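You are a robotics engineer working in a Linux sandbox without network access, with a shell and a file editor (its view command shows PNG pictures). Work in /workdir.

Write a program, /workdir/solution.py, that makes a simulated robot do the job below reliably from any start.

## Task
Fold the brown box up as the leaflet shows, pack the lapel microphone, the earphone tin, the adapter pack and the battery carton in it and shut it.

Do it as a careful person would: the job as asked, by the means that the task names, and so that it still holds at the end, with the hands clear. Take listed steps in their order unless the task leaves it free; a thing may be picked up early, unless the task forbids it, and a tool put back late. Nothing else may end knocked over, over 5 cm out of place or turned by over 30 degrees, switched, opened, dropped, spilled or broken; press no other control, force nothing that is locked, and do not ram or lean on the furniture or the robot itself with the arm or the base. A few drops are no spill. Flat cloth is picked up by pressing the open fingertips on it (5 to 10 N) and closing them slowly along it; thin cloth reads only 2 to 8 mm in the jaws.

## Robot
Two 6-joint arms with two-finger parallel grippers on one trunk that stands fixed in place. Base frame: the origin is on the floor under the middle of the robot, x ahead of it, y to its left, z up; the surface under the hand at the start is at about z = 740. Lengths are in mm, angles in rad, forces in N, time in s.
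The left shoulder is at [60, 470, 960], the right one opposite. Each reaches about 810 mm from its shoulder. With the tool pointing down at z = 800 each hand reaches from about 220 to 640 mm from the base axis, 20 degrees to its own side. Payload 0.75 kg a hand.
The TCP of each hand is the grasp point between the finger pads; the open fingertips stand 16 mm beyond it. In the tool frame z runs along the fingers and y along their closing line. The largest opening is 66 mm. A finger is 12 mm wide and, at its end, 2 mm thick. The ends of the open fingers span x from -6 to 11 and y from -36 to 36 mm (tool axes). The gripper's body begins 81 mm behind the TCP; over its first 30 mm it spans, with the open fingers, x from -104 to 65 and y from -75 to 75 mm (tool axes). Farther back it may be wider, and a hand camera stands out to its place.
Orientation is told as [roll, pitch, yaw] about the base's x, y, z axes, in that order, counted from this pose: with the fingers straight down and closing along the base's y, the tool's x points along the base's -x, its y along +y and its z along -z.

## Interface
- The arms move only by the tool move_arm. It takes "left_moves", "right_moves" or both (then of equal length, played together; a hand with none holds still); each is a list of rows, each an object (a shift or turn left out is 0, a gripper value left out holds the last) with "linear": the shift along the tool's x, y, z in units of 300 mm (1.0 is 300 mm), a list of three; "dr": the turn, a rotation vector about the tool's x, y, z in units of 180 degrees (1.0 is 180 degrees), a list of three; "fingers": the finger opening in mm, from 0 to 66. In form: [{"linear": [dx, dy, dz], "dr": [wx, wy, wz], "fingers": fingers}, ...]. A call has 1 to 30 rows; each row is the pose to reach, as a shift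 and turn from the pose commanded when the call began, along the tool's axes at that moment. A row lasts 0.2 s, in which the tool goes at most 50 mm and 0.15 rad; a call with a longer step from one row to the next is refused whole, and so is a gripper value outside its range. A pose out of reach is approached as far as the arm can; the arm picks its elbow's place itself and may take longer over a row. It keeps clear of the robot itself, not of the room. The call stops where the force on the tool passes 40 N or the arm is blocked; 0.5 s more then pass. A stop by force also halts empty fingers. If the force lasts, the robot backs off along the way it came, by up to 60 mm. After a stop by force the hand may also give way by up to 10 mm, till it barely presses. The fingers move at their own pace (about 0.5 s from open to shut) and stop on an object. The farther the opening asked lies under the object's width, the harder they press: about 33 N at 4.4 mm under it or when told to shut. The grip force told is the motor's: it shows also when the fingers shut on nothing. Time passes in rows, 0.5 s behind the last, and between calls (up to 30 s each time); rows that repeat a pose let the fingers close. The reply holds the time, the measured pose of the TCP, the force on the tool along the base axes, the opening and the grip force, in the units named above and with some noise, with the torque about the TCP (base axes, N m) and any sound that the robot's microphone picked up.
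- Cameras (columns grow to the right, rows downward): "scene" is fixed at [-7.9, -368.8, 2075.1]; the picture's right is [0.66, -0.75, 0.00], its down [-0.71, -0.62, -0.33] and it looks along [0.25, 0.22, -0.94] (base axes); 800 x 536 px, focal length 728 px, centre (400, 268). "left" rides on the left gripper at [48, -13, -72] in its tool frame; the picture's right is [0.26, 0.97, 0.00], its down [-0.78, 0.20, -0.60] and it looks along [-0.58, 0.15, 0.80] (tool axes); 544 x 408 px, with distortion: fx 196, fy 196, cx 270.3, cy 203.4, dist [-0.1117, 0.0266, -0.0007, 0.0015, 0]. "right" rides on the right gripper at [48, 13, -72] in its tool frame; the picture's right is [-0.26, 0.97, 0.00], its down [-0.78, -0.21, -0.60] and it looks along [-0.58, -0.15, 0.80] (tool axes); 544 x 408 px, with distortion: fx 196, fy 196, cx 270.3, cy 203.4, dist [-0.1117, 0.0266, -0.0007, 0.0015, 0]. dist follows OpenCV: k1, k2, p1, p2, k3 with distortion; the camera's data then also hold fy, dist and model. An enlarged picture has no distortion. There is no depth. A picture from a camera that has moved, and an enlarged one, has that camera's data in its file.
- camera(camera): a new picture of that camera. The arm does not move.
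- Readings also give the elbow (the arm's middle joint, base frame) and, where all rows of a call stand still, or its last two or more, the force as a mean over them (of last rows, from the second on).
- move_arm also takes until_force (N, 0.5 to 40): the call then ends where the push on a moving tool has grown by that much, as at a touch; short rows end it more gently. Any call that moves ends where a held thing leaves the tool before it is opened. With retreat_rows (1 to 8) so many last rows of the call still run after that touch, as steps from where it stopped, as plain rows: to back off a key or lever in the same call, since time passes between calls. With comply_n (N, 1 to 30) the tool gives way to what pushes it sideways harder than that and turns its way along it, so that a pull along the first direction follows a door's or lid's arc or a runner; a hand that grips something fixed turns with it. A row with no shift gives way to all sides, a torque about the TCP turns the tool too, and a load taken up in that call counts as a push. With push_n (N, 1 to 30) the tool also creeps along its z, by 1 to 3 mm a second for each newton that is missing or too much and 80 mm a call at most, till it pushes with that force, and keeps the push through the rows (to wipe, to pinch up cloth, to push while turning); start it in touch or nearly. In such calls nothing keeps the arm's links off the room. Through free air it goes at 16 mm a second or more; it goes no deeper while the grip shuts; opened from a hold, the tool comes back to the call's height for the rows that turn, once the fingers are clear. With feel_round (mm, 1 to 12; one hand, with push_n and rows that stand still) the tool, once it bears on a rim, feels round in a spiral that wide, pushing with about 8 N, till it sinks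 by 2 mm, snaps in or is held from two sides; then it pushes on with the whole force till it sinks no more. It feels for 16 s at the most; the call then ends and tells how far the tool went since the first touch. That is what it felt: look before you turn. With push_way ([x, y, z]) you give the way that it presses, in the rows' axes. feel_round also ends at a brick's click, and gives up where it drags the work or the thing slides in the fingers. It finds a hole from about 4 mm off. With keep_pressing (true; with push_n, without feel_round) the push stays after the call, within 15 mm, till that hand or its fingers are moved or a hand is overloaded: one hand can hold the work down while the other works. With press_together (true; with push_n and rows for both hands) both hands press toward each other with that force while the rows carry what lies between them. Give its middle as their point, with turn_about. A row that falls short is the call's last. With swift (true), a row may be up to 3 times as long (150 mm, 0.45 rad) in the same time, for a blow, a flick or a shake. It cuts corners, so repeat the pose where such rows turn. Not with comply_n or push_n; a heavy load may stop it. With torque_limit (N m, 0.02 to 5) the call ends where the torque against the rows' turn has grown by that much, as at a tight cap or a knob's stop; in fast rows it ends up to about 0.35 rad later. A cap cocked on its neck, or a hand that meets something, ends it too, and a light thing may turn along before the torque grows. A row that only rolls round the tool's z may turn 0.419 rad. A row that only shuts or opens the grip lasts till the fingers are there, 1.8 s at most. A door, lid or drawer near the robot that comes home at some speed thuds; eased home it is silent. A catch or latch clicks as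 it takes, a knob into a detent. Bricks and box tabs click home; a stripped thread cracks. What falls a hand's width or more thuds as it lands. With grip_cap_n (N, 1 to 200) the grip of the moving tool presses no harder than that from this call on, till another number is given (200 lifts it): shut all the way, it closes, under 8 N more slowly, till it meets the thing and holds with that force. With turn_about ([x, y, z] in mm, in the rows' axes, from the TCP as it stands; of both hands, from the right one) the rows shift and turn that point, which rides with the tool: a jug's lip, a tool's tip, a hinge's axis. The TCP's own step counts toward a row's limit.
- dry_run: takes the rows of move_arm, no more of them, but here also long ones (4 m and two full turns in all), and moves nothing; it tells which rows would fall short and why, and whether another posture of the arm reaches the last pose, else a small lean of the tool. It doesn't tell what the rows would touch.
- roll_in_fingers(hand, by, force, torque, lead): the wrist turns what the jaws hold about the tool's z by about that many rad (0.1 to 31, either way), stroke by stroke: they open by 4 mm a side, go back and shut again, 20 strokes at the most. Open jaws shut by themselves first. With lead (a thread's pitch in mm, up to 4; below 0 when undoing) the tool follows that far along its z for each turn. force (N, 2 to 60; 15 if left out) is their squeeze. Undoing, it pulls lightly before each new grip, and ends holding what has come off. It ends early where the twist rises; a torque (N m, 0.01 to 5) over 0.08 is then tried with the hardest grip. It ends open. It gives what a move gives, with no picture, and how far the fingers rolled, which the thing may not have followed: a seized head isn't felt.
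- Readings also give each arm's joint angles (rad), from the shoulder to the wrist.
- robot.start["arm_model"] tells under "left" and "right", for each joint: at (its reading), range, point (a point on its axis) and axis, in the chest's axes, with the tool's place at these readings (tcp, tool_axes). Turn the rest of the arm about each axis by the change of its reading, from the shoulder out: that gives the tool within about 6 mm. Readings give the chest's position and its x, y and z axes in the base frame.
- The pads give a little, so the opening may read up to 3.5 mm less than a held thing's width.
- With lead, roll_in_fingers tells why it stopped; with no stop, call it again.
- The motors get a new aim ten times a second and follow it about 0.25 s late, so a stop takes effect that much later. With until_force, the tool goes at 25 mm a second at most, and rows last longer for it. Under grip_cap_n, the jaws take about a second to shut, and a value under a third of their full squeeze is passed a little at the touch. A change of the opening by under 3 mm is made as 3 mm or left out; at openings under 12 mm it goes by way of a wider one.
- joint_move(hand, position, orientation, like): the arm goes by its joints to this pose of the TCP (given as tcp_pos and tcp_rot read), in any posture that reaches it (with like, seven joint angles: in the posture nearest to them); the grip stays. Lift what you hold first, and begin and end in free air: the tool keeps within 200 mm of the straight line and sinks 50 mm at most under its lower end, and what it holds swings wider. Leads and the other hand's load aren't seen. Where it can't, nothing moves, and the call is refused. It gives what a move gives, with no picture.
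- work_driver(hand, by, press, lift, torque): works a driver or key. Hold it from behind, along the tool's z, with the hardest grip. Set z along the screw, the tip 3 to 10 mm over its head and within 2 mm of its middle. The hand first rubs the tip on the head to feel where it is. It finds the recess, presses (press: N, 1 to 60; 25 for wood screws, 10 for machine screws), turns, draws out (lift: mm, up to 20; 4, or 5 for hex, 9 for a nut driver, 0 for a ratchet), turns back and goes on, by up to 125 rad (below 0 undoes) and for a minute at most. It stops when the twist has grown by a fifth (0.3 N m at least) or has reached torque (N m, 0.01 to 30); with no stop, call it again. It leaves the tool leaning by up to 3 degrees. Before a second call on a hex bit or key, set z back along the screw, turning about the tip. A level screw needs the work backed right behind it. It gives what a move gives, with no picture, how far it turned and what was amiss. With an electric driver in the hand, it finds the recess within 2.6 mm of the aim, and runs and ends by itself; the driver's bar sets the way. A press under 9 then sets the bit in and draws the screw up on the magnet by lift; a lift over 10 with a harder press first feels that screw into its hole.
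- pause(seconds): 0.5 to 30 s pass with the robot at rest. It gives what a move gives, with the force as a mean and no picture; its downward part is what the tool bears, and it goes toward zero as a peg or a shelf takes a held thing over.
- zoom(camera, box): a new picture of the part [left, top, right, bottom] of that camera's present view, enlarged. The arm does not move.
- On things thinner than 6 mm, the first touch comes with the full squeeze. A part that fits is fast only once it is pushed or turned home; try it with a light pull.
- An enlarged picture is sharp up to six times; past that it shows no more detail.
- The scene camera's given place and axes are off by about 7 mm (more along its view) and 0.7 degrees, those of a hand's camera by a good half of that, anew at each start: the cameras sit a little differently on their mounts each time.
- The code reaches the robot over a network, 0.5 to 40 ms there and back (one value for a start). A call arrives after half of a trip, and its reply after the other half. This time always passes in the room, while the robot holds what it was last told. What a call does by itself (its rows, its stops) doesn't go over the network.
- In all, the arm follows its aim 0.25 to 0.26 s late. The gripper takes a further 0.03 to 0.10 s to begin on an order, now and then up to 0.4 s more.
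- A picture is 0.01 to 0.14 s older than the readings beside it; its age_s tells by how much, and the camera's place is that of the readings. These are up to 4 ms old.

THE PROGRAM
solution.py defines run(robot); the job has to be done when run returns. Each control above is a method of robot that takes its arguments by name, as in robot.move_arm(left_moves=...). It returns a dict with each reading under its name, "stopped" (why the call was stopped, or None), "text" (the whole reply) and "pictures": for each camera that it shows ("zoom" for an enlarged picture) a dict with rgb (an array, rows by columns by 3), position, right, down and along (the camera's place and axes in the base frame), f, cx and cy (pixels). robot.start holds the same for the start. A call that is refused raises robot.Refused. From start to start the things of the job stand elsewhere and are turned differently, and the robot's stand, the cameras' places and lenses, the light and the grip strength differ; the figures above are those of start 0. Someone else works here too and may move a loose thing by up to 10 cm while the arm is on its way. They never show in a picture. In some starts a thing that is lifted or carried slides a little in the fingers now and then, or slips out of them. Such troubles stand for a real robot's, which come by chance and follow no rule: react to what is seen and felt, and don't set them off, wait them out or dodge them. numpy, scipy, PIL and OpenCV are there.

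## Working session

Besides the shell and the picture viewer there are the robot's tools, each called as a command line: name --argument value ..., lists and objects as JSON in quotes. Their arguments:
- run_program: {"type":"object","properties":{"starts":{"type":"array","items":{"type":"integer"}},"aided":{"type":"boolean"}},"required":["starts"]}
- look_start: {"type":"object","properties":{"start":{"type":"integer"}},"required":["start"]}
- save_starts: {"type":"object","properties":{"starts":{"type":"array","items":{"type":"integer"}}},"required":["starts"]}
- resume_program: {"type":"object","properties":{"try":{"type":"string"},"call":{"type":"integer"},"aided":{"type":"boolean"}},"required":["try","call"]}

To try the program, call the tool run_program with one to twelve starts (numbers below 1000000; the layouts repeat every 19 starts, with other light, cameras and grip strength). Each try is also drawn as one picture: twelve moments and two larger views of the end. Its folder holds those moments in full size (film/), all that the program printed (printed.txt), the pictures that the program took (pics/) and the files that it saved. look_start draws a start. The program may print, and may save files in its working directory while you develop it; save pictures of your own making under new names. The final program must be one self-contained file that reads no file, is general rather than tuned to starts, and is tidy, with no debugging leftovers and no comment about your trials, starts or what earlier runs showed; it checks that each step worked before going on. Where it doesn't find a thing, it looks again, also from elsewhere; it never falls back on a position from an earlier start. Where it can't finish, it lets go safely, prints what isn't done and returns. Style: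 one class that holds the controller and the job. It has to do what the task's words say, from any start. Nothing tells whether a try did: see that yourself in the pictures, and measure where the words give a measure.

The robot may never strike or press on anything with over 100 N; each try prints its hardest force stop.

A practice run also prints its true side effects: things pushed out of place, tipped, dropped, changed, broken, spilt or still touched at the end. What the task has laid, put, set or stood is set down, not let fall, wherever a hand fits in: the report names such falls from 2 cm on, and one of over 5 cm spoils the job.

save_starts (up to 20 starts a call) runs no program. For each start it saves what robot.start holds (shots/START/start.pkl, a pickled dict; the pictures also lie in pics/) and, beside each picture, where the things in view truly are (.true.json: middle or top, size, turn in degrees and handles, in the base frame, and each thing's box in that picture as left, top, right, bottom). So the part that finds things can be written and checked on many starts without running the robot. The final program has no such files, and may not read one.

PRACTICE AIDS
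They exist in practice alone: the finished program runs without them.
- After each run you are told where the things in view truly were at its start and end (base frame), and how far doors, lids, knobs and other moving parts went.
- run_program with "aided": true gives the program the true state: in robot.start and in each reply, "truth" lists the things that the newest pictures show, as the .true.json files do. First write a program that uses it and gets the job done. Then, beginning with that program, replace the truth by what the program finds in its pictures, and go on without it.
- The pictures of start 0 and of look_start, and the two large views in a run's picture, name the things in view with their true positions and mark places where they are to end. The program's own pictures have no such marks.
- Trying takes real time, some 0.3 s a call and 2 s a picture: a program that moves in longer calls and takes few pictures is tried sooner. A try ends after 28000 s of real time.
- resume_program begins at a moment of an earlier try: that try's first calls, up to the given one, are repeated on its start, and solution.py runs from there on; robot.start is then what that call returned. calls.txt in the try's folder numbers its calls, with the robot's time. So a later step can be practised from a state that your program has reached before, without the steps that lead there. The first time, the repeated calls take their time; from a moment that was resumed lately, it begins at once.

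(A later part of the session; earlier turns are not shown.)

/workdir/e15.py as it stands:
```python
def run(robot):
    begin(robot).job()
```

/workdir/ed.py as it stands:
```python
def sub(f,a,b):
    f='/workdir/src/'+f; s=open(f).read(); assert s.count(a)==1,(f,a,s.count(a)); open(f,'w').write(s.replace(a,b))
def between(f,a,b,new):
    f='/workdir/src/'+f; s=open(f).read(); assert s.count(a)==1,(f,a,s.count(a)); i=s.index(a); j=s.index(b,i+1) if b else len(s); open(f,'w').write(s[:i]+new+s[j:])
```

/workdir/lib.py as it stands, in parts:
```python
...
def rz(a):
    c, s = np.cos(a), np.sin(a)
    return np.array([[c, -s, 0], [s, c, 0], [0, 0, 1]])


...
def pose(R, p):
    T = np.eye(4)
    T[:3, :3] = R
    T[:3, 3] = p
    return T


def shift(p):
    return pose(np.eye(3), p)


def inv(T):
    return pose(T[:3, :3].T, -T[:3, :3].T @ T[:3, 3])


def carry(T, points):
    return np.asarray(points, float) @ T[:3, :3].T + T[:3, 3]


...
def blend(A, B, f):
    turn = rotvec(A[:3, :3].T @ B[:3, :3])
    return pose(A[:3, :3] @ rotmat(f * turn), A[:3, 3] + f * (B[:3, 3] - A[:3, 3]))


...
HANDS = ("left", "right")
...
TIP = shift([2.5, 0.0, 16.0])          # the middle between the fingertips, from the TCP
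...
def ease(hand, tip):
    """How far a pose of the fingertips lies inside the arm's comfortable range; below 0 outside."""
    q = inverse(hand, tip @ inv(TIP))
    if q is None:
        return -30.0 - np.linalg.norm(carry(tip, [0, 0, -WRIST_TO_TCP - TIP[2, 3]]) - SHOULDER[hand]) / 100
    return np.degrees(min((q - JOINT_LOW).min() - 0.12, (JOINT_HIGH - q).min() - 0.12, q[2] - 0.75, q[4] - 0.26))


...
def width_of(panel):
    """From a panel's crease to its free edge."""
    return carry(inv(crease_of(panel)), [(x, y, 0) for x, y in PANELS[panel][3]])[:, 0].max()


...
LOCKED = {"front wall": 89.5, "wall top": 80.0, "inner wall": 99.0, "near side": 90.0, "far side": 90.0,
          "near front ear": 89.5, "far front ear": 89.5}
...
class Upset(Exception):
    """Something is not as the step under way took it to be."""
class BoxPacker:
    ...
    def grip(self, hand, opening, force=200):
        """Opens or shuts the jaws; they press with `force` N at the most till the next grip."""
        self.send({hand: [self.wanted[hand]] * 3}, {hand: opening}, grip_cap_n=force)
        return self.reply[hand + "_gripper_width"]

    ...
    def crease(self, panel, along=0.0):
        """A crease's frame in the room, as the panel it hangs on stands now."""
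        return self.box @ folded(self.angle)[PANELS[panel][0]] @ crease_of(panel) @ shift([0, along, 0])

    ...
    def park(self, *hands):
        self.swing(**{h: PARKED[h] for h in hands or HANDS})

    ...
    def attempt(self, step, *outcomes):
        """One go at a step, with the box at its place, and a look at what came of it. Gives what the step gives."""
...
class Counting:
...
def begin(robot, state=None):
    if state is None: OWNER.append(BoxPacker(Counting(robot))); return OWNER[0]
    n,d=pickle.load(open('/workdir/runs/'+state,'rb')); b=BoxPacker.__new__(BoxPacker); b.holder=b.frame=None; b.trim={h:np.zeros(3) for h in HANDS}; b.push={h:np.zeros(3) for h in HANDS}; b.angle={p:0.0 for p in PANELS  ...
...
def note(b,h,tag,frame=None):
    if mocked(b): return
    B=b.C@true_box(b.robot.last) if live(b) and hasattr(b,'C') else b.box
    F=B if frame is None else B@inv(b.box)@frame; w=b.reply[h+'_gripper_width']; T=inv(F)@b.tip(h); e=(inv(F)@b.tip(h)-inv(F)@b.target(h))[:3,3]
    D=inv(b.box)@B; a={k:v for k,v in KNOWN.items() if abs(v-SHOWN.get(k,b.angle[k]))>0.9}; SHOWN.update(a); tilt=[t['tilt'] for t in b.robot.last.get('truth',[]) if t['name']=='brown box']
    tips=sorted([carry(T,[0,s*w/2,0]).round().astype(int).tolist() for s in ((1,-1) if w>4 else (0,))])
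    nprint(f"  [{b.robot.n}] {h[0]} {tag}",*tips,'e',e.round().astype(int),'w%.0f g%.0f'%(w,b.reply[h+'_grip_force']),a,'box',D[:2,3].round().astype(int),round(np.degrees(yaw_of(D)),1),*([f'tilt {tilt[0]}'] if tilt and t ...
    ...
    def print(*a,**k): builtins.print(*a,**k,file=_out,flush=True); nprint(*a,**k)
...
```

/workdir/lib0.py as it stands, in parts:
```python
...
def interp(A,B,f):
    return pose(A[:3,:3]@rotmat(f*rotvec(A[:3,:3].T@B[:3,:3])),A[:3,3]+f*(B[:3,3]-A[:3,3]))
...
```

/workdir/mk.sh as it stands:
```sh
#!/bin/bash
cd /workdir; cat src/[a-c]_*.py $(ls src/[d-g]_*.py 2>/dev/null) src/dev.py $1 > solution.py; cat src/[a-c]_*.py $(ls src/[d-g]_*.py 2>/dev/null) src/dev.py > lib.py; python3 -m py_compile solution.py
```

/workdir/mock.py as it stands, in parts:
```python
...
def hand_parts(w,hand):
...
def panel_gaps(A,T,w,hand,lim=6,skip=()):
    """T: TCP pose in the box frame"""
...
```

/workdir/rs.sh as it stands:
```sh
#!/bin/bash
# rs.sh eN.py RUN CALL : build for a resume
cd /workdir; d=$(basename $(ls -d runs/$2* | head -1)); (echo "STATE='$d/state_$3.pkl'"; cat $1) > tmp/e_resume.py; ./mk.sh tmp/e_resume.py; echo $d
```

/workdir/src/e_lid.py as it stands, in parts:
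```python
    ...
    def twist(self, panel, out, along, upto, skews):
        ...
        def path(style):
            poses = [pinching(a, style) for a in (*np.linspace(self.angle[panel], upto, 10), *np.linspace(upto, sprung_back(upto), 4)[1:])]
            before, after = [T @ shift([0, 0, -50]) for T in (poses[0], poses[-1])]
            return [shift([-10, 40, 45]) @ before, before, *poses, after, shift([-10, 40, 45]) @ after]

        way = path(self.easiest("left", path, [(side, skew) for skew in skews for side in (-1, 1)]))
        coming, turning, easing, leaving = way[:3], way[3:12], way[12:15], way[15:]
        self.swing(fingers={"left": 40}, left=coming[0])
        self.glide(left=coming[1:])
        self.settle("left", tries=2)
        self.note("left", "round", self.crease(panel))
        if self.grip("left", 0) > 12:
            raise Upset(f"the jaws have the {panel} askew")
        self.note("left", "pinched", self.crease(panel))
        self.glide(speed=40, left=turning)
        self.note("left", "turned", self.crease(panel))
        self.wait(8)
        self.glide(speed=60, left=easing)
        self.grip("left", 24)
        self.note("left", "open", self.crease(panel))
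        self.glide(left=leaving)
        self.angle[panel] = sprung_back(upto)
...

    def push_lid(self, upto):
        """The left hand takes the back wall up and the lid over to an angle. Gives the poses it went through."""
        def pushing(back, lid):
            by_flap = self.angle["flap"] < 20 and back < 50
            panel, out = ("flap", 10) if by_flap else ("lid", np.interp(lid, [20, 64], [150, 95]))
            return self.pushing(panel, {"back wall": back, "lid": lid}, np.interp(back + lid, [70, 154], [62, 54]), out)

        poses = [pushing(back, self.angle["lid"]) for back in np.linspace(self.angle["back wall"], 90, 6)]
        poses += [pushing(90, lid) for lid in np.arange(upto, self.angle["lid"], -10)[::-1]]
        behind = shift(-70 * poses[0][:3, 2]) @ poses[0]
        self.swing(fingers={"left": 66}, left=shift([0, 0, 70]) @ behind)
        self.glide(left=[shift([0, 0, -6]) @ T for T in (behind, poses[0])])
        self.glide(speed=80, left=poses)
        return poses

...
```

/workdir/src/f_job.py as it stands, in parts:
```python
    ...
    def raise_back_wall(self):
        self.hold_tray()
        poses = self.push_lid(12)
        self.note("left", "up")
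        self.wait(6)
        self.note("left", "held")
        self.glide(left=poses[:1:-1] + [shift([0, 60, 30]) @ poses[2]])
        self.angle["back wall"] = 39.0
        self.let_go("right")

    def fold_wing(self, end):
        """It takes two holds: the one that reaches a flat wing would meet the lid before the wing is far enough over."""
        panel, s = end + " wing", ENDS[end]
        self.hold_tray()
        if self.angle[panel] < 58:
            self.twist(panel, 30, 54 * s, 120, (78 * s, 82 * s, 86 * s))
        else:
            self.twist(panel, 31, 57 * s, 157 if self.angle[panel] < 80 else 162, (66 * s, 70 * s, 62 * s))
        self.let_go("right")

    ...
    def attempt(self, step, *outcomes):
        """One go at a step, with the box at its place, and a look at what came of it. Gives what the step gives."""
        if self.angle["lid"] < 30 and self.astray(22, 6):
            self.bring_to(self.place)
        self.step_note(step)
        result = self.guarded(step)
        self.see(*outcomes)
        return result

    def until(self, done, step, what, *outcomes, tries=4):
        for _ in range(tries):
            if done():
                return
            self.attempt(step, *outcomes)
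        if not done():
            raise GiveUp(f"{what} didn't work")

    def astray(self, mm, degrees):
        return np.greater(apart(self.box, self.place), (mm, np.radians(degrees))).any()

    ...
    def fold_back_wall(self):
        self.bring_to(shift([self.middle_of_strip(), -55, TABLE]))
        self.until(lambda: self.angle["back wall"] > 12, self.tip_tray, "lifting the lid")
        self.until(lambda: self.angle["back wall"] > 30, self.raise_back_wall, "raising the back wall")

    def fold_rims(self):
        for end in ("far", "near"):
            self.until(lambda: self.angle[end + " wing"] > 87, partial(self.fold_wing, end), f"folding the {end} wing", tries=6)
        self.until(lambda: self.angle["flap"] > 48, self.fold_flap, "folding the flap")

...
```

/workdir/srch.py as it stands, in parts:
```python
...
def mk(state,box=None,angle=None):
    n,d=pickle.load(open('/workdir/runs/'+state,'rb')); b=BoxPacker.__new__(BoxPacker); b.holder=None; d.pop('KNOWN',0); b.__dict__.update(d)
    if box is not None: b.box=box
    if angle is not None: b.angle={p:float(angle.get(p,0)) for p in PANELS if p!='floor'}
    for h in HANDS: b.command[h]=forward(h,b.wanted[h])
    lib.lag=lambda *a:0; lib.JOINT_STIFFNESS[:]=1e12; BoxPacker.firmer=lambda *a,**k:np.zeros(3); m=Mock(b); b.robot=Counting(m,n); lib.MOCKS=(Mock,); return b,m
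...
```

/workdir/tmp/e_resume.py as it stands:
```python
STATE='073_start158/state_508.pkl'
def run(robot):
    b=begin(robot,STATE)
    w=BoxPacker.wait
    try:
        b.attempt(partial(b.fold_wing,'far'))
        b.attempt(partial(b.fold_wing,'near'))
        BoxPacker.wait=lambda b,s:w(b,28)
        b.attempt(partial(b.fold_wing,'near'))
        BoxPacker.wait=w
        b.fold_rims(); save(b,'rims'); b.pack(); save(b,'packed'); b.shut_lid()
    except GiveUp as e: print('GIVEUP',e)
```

```bash
cd /workdir && cat > e25.py <<'E'
def run(robot):
    b=begin(robot,STATE)
    g=BoxPacker.glide
    def glide(b,speed=100.0,**k):
        if speed==80 and len(k.get('left',[]))>5:
            P=k['left']
            for A,B in zip(P,P[1:]):
                for f in (0.5,1):
                    g(b,80,left=blend(A,B,f)); b.robot.camera(camera='scene'); b.note('left','p')
        else: g(b,speed,**k)
    BoxPacker.glide=glide
    b.attempt(b.raise_back_wall)
E
./rs.sh e25.py 079_start159 481
```

```text
079_start159
```

resume_program --try "079_start159" --call 481 --aided true

```text
start 159: the program ran to its end; ended at 897 s after 43 calls; force stops 0; side effects: none; picture: runs/080_start159/film.png
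truly, at the start (base frame, mm): brown box middle [424.0, 43.0, 741.0], turned 14.0 degrees; lapel microphone middle [542.0, -299.0, 754.0], turned -96.0 degrees; brown box inside top [423.0, 45.0, 743.0], turned 14.0 degrees; earphone tin middle [462.0, -286.0, 754.0], turned -99.0 degrees; adapter pack middle [388.0, -274.0, 754.0], turned -102.0 degrees; battery carton middle [322.0, -263.0, 753.0], turned -95.0 degrees; brown box left side middle [306.0, 15.0, 741.0], turned to 0.0 degrees (shut 90.0, open 0.0); brown box left front ear middle [334.0, -99.0, 741.0], turned to -0.0 degrees (shut 90.0, open 0.0); brown box left back ear middle [279.0, 127.0, 741.0], turned to 0.0 degrees (shut 90.0, open 0.0); brown box front wall middle [451.0, -70.0, 741.0], turned to -0.0 degrees (shut 90.0, open 0.0); brown box wall top middle [458.0, -97.0, 741.0], turned to -0.0 degrees (shut 90.0, open 0.0); brown box back wall middle [396.0, 156.0, 741.0], turned to -0.0 degrees (shut 90.0, open 0.0); brown box inner wall middle [464.0, -123.0, 741.0], turned to 0.0 degrees (shut 90.0, open 0.0); goods tray middle [435.0, -282.0, 745.0], turned -99.0 degrees; brown box left lid wing middle [261.0, 241.0, 741.0], turned to 0.0 degrees (shut 90.0, open 0.0); brown box right side middle [541.0, 72.0, 741.0], turned to 0.0 degrees (shut 90.0, open 0.0)
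truly, at the end (base frame, mm): brown box middle [435.0, -53.0, 741.0], turned 0.0 degrees; lapel microphone middle [542.0, -299.0, 754.0], turned -96.0 degrees; brown box inside top [435.0, -51.0, 743.0], turned 0.0 degrees; earphone tin middle [462.0, -286.0, 754.0], turned -99.0 degrees; adapter pack middle [388.0, -274.0, 754.0], turned -102.0 degrees; battery carton middle [322.0, -263.0, 753.0], turned -95.0 degrees; brown box lid flap middle [436.0, 228.0, 892.0], turned to 1.0 degrees (shut 90.0, open 0.0); goods tray middle [435.0, -282.0, 745.0], turned -99.0 degrees; brown box left lid wing middle [324.0, 148.0, 828.0], turned to 0.2 degrees (shut 90.0, open 0.0); brown box lid middle [436.0, 145.0, 826.0], turned to -0.4 degrees (shut 90.0, open 0.0)
truly, parts that move: brown box left side turns from 90 (shut) to 0 (open) degrees: 0 at the start, 0 to 155.5 on the way, 89.8 at the end; brown box left front ear turns from 90 (shut) to 0 (open) degrees: -0 at the start, -60.9 to 143.7 on the way, 89.6 at the end; brown box left back ear turns from 90 (shut) to 0 (open) degrees: 0 at the start, -60.8 to 144.9 on the way, 86 at the end; brown box front wall turns from 90 (shut) to 0 (open) degrees: -0 at the start, -0.3 to 90.6 on the way, 89.5 at the end; brown box wall top turns from 90 (shut) to 0 (open) degrees: -0 at the start, -0.3 to 98.1 on the way, 83.3 at the end; brown box back wall turns from 90 (shut) to 0 (open) degrees: -0 at the start, -0 to 90.5 on the way, 38.8 at the end; brown box inner wall turns from 90 (shut) to 0 (open) degrees: 0 at the start, -0.5 to 109.2 on the way, 95.8 at the end; brown box left lid wing turns from 90 (shut) to 0 (open) degrees: 0 at the start, 0 to 0.3 on the way, 0.2 at the end
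```

```bash
cd /workdir && cut -c1-200 $(ls -d runs/* | tail -1)/notes.txt
```

```text
STEP raise_back_wall 481
  easiest right (32, np.int64(85)) 14.0
  [491] l p [-36, 312, 69] [30, 312, 69] e [-3  0 -1] w66 g0 {'back wall': 16.1, 'wall top': 83.3, 'inner wall': 95.8} box [0 0] -0.1
  [493] l p [-34, 303, 102] [32, 303, 102] e [-2  2 -2] w66 g0 {'lid': 3.0} box [-1 -1] 0.1
  [495] l p [-34, 283, 130] [32, 283, 130] e [-2  1 -2] w66 g0 {'lid': 5.2} box [-1 -1] 0.1
  [497] l p [-34, 263, 157] [32, 263, 157] e [-2  1 -3] w66 g0 {'flap': 1.0, 'lid': 7.3} box [-1 -1] 0.1
  [499] l p [-33, 235, 166] [33, 236, 166] e [1 6 0] w66 g0 {'lid': 12.4} box [ 0 -1] -0.2
  [501] l p [-35, 201, 168] [31, 201, 169] e [-1  3 -2] w66 g0 {'lid': 11.3, 'near back ear': 86.9} box [ 0 -1] -0.2
  [503] l p [-34, 177, 178] [32, 177, 178] e [-1  3 -3] w66 g0 {} box [ 0 -1] -0.2
  [505] l p [-34, 153, 189] [32, 153, 190] e [-1  3 -3] w66 g0 {'near back ear': 88.0} box [ 0 -1] -0.2
  [507] l p [-34, 125, 193] [32, 125, 193] e [-1  2 -3] w66 g0 {'back wall': 73.1} box [ 0 -1] -0.1
  [509] l p [-33, 99, 196] [33, 99, 197] e [ 0  2 -4] w66 g0 {'near back ear': 89.0, 'back wall': 80.7} box [ 0 -1] -0.1
  [511] l p [-32, 97, 196] [34, 98, 197] e [ 1  3 -4] w66 g0 {} box [ 0 -1] -0.1
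  [513] l p [-32, 95, 196] [34, 95, 197] e [ 1  3 -4] w66 g0 {'back wall': 82.5} box [ 0 -1] -0.1
  [515] l p [-34, 81, 195] [32, 81, 196] e [-1  3 -3] w66 g0 {'back wall': 86.7} box [ 0 -1] -0.1
  [517] l p [-34, 67, 194] [32, 67, 195] e [-1  2 -3] w66 g0 {'near back ear': 90.0, 'back wall': 90.5} box [ 0 -1] -0.1
  [517] l up [-34, 67, 194] [32, 67, 195] e [-1  2 -3] w66 g0 {} box [ 0 -1] -0.1
  [518] l held [-33, 66, 195] [33, 66, 196] e [ 0  1 -2] w66 g0 {} box [ 0 -1] -0.1
SEE 524 raise_back_wall [433. -54.] -0.3 {'front wall': 89.5, 'wall top': 80.0, 'inner wall': 99.0, 'back wall': 38.9, 'near side': 90.0, 'near front ear': 89.5, 'near back ear': 85.5, 'far side': 90.
```

```bash
cd /workdir && python3 - <<'E'
from ed import *
between('e_lid.py','    def push_lid(','        poses = [pushing(back','''    def push_lid(self, upto):
        """The left hand takes the back wall up and the lid over to an angle. Gives the poses it went through.
        It pushes as near to the back wall as it can, or the lid's own crease would give first."""
        def pushing(back, lid):
            panel, out = "lid", np.interp(back, [45, 80], [158, 97])
            if self.angle["flap"] < 20:
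                panel, out = "flap", out - width_of("lid")
            return self.pushing(panel, {"back wall": back, "lid": lid}, np.interp(back + lid, [70, 154], [62, 54]), out)

''')
sub('e_lid.py','''        if self.grip("left", 0) > 12:
            raise Upset(f"the jaws have the {panel} askew")
        self.note("left", "pinched", self.crease(panel))''','''        if not 0.7 < self.grip("left", 0) < 10:
            raise Upset(f"the jaws have missed the {panel}")
        self.note("left", f"pinched {self.reply['left_gripper_width']}", self.crease(panel))''')
between('f_job.py','        self.until(lambda: self.angle["back wall"] > 30','        self.until(lambda: self.angle["flap"]','''        self.until(lambda: self.angle["back wall"] + self.angle["lid"] > 30, self.raise_back_wall, "raising the back wall",
                   {"back wall": 24.0, "lid": 24.0})

    def fold_rims(self):
        for end in ("far", "near"):
            wing, fold = end + " wing", partial(self.fold_wing, end)
            self.until(lambda: self.angle[wing] > 80, fold, "folding the " + wing, tries=6)
            if self.angle[wing] < 87:
                self.attempt(fold)
''')
sub('f_job.py','157 if self.angle[panel] < 80 else 162','157 if self.angle[panel] < 75 else 162')
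sub('f_job.py','if self.angle["lid"] < 30 and self.astray(22, 6)','if self.angle["lid"] < 60 and self.astray(22, 6)')
E
./mk.sh e15.py; sed -i "s/^if ims:/do('shut',b.shut)\nif ims:/" mock2.py;  for a in "430 640" "380 560" "430 700 -40 4 36"; do echo $a; python3 mock2.py $a | grep "back wall\|^shut"; done; python3 mock2.py 430 640 -55 0 39 back
```

```text
430 640
back wall right(32,(85))13.8 {'left table': (1.3, (31, 'cam'))}
shut right-118.9 {'l flap/rail': (2.6, 84), 'l flap/cam': (-11.3, 84), 'l lid/cam': (-1.6, 84), 'l flap/body': (3.9, 84), 'r lid/cam': (5.2, 109), 'r flap/cam': (5.5, 109)}
380 560
back wall right(32,(85))8.3 {'left table': (1.3, (31, 'cam'))}
shut right-121.7 {'l lid/cam': (1.3, 84), 'l flap/rail': (-1.4, 84), 'l flap/cam': (-6.3, 84), 'l flap/body': (1.1, 84), 'r lid/cam': (5.2, 109), 'r flap/cam': (5.5, 109)}
430 700 -40 4 36
back wall right(32,(85))17.2 {'left table': (1.3, (31, 'cam'))}
shut right-113.1 {'l flap/rail': (4.2, 84), 'l flap/cam': (-10.5, 84), 'r lid/cam': (5.2, 108), 'r flap/cam': (5.5, 108)}
tow right(18,90,90)3.2 {'right lim': (11.9, 4)}
tip left(40,(-82))15.8 right(6,90,90)20.5 {}
back wall right(32,(85))13.8 {'left table': (1.3, (31, 'cam'))}
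twist far right(32,(85))13.8 left(-1,78)11.4 GIVEUPthejawshavemissedthefarwing-99 {}
squeeze far right(32,(85))13.8 left(1,66)10.4 GIVEUPthejawshavemissedthefarwing-99 {}
twist near right(32,(85))13.8 left(-1,-78)13.6 GIVEUPthejawshavemissedthenearwing-99 {}
squeeze near right(32,(85))13.8 left(-1,-66)16.0 GIVEUPthejawshavemissedthenearwing-99 {}
flap right(32,(85))13.8 left(-1,10)12.1 GIVEUPthejawshavemissedtheflap-99 {}
shut right-118.9 {'l flap/rail': (2.6, 84), 'l flap/cam': (-11.3, 84), 'l lid/cam': (-1.6, 84), 'l flap/body': (3.9, 84), 'r lid/cam': (5.2, 109), 'r flap/cam': (5.5, 109)}
```

View /workdir/tmp/a.png

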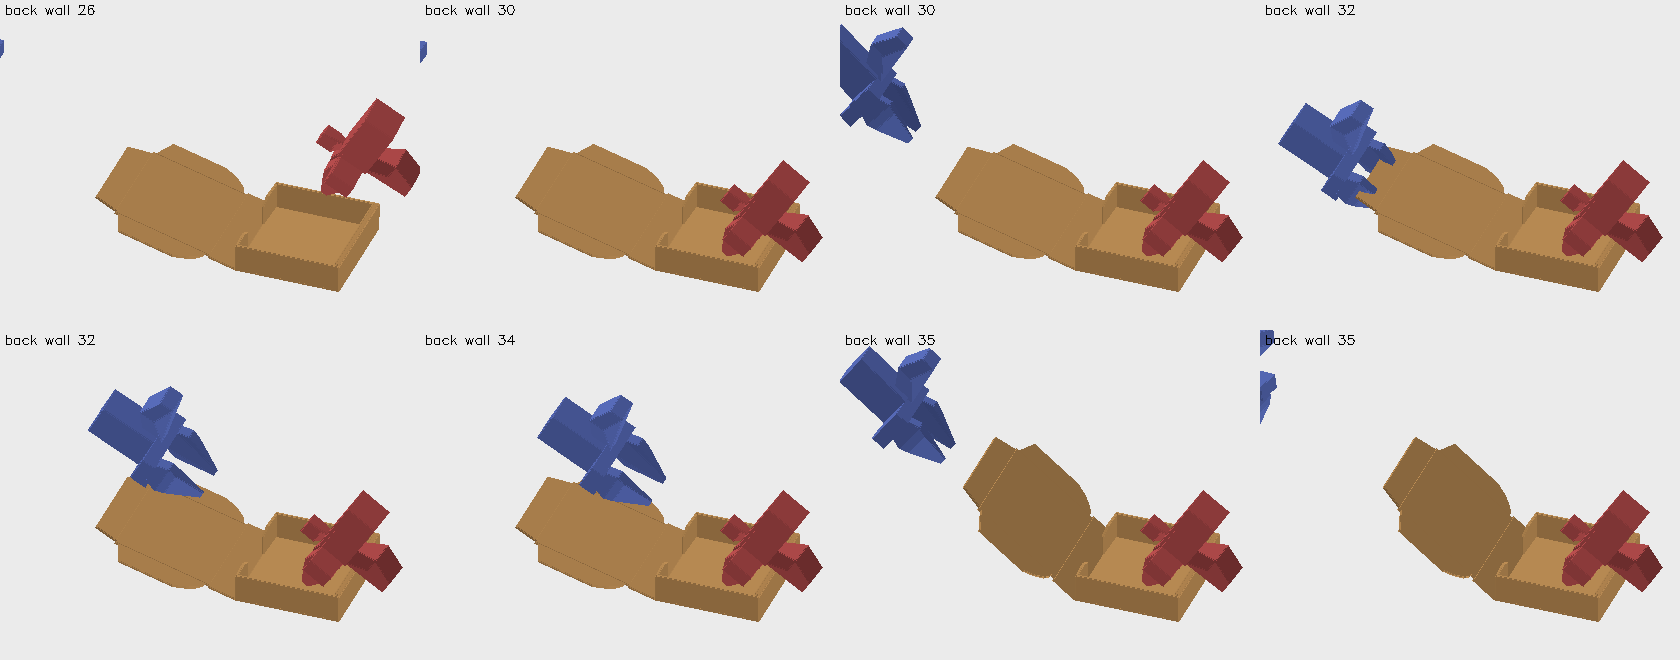

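```bash
cd /workdir && python3 - <<'E'
from ed import *
sub('e_lid.py','''            panel, out = "lid", np.interp(back, [45, 80], [158, 97])
            if self.angle["flap"] < 20:
                panel, out = "flap", out - width_of("lid")
''','''            out = np.interp(back, [16, 40, 80], [184, 152, 97])
            panel, out = ("flap", out - width_of("lid")) if self.angle["flap"] < 20 else ("lid", min(out, 152))
''')
E
./mk.sh e15.py; cat > tmp/pl.py <<'E'
import sys; sys.path.insert(0,'/workdir')
from srch import *
for A0,upto in (({'back wall':14},12),({'back wall':39,'flap':57,'near wing':90,'far wing':90},62),({'back wall':24,'lid':24,'flap':57,'near wing':90,'far wing':90},62)):
    A={**LOCKED,'near back ear':87,'far back ear':87,**A0}
    b,m=mk('045_start14/state_553.pkl',pose(rz(0),[430,-55,740]),A); b.leaflet=(640,0); b.zero={h:np.zeros(6) for h in HANDS}; b.park()
    P=b.push_lid(upto); lid=b.angle['lid']
    st=[(bk,lid) for bk in np.linspace(A['back wall'],90,6)]+[(90,l) for l in np.arange(upto,lid,-10)[::-1]]
    for T,(bk,l) in zip(P,st):
        TT=inv(b.box)@T
        low=min(carry(TT@inv(TIP),v)[:,2].min() for v in hand_parts(66,'left').values())
        print(round(bk),round(l),TT[:3,3].round(),'low',round(low),'ease',round(ease('left',T)),panel_gaps({**b.angle,'back wall':bk,'lid':l},TT@inv(TIP),66,'left',lim=12))
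E
python3 tmp/pl.py
```

```text
14 0 [  0. 324.  32.] low 17 ease 16 {'flap/f+1': 0.0, 'flap/f-1': 1.2}
29 0 [  0. 290.  89.] low 73 ease 25 {'lid/f+1': 11.2, 'lid/f-1': 11.2, 'flap/f+1': -0.1, 'flap/f-1': 0.6}
44 0 [  0. 236. 133.] low 117 ease 35 {'lid/f+1': 0.3, 'lid/f-1': 0.3, 'flap/f+1': -0.1, 'flap/f-1': -0.1}
60 0 [  0. 185. 148.] low 133 ease 37 {'lid/f+1': 0.5, 'lid/f-1': 0.5, 'flap/f+1': 11.7, 'flap/f-1': 12.0}
75 0 [  0. 137. 148.] low 133 ease 34 {'lid/f+1': 0.5, 'lid/f-1': 0.5}
90 0 [  0.  96. 147.] low 135 ease 31 {'lid/f+1': 0.3, 'lid/f-1': 0.3}
90 2 [  0.  92. 147.] low 135 ease 31 {'lid/f+1': 0.2, 'lid/f-1': 0.2}
90 12 [  0.  75. 146.] low 136 ease 30 {'lid/f+1': 0.1, 'lid/f-1': 0.1}
39 0 [  0. 253. 121.] low 105 ease 32 {'lid/f+1': 0.1, 'lid/f-1': 0.1, 'flap/f+1': 1.0, 'flap/f-1': 1.5}
49 0 [  0. 220. 140.] low 124 ease 37 {'lid/f+1': 0.3, 'lid/f-1': 0.3, 'flap/f+1': 3.3, 'flap/f-1': 4.2}
59 0 [  0. 186. 148.] low 132 ease 37 {'lid/f+1': 0.4, 'lid/f-1': 0.4}
70 0 [  0. 153. 150.] low 134 ease 35 {'lid/f+1': 0.4, 'lid/f-1': 0.4}
80 0 [  0. 122. 144.] low 130 ease 33 {'lid/f+1': 0.4, 'lid/f-1': 0.4}
90 0 [  0.  96. 147.] low 135 ease 31 {'lid/f+1': 0.3, 'lid/f-1': 0.3}
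90 2 [  0.  92. 147.] low 135 ease 31 {'lid/f+1': 0.2, 'lid/f-1': 0.2}
90 12 [  0.  75. 146.] low 136 ease 30 {'lid/f+1': 0.1, 'lid/f-1': 0.1}
90 22 [  0.  57. 141.] low 133 ease 28 {'lid/f+1': 0.1, 'lid/f-1': 0.1}
90 32 [  0.  41. 133.] low 127 ease 25 {'lid/f+1': 0.0, 'lid/f-1': 0.0}
90 42 [  0.  28. 124.] low 119 ease 23 {'lid/f+1': 0.1, 'lid/f-1': 0.1}
90 52 [  0.  17. 112.] low 108 ease 21 {'lid/f+1': 0.1, 'lid/f-1': 0.1}
90 62 [ 0.  8. 99.] low 95 ease 18 {'lid/f+1': -0.0, 'lid/f-1': -0.0}
24 24 [  0. 243. 130.] low 114 ease 34 {'lid/f+1': 0.3, 'lid/f-1': 0.3, 'flap/f+1': 1.9, 'flap/f-1': 2.9}
37 24 [  0. 209. 161.] low 145 ease 40 {'lid/f+1': 0.6, 'lid/f-1': 0.6, 'flap/f+1': 6.3, 'flap/f-1': 6.8}
50 24 [  0. 165. 170.] low 155 ease 39 {'lid/f+1': 0.7, 'lid/f-1': 0.7}
64 24 [  0. 123. 164.] low 152 ease 35 {'lid/f+1': 1.0, 'lid/f-1': 1.0}
77 24 [  0.  87. 149.] low 139 ease 31 {'lid/f+1': 0.4, 'lid/f-1': 0.4}
90 24 [  0.  54. 140.] low 132 ease 27 {'lid/f+1': 0.1, 'lid/f-1': 0.1}
90 32 [  0.  41. 133.] low 127 ease 25 {'lid/f+1': 0.0, 'lid/f-1': 0.0}
90 42 [  0.  28. 124.] low 119 ease 23 {'lid/f+1': 0.1, 'lid/f-1': 0.1}
90 52 [  0.  17. 112.] low 108 ease 21 {'lid/f+1': 0.1, 'lid/f-1': 0.1}
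90 62 [ 0.  8. 99.] low 95 ease 18 {'lid/f+1': -0.0, 'lid/f-1': -0.0}
```

```bash
cd /workdir && python3 - <<'E'
from ed import *
sub('f_job.py','[shift([0, 60, 30]) @ poses[2]])','[poses[2] @ shift([0, 0, -110])])')
E
./mk.sh e15.py
```

```text
(no output)
```

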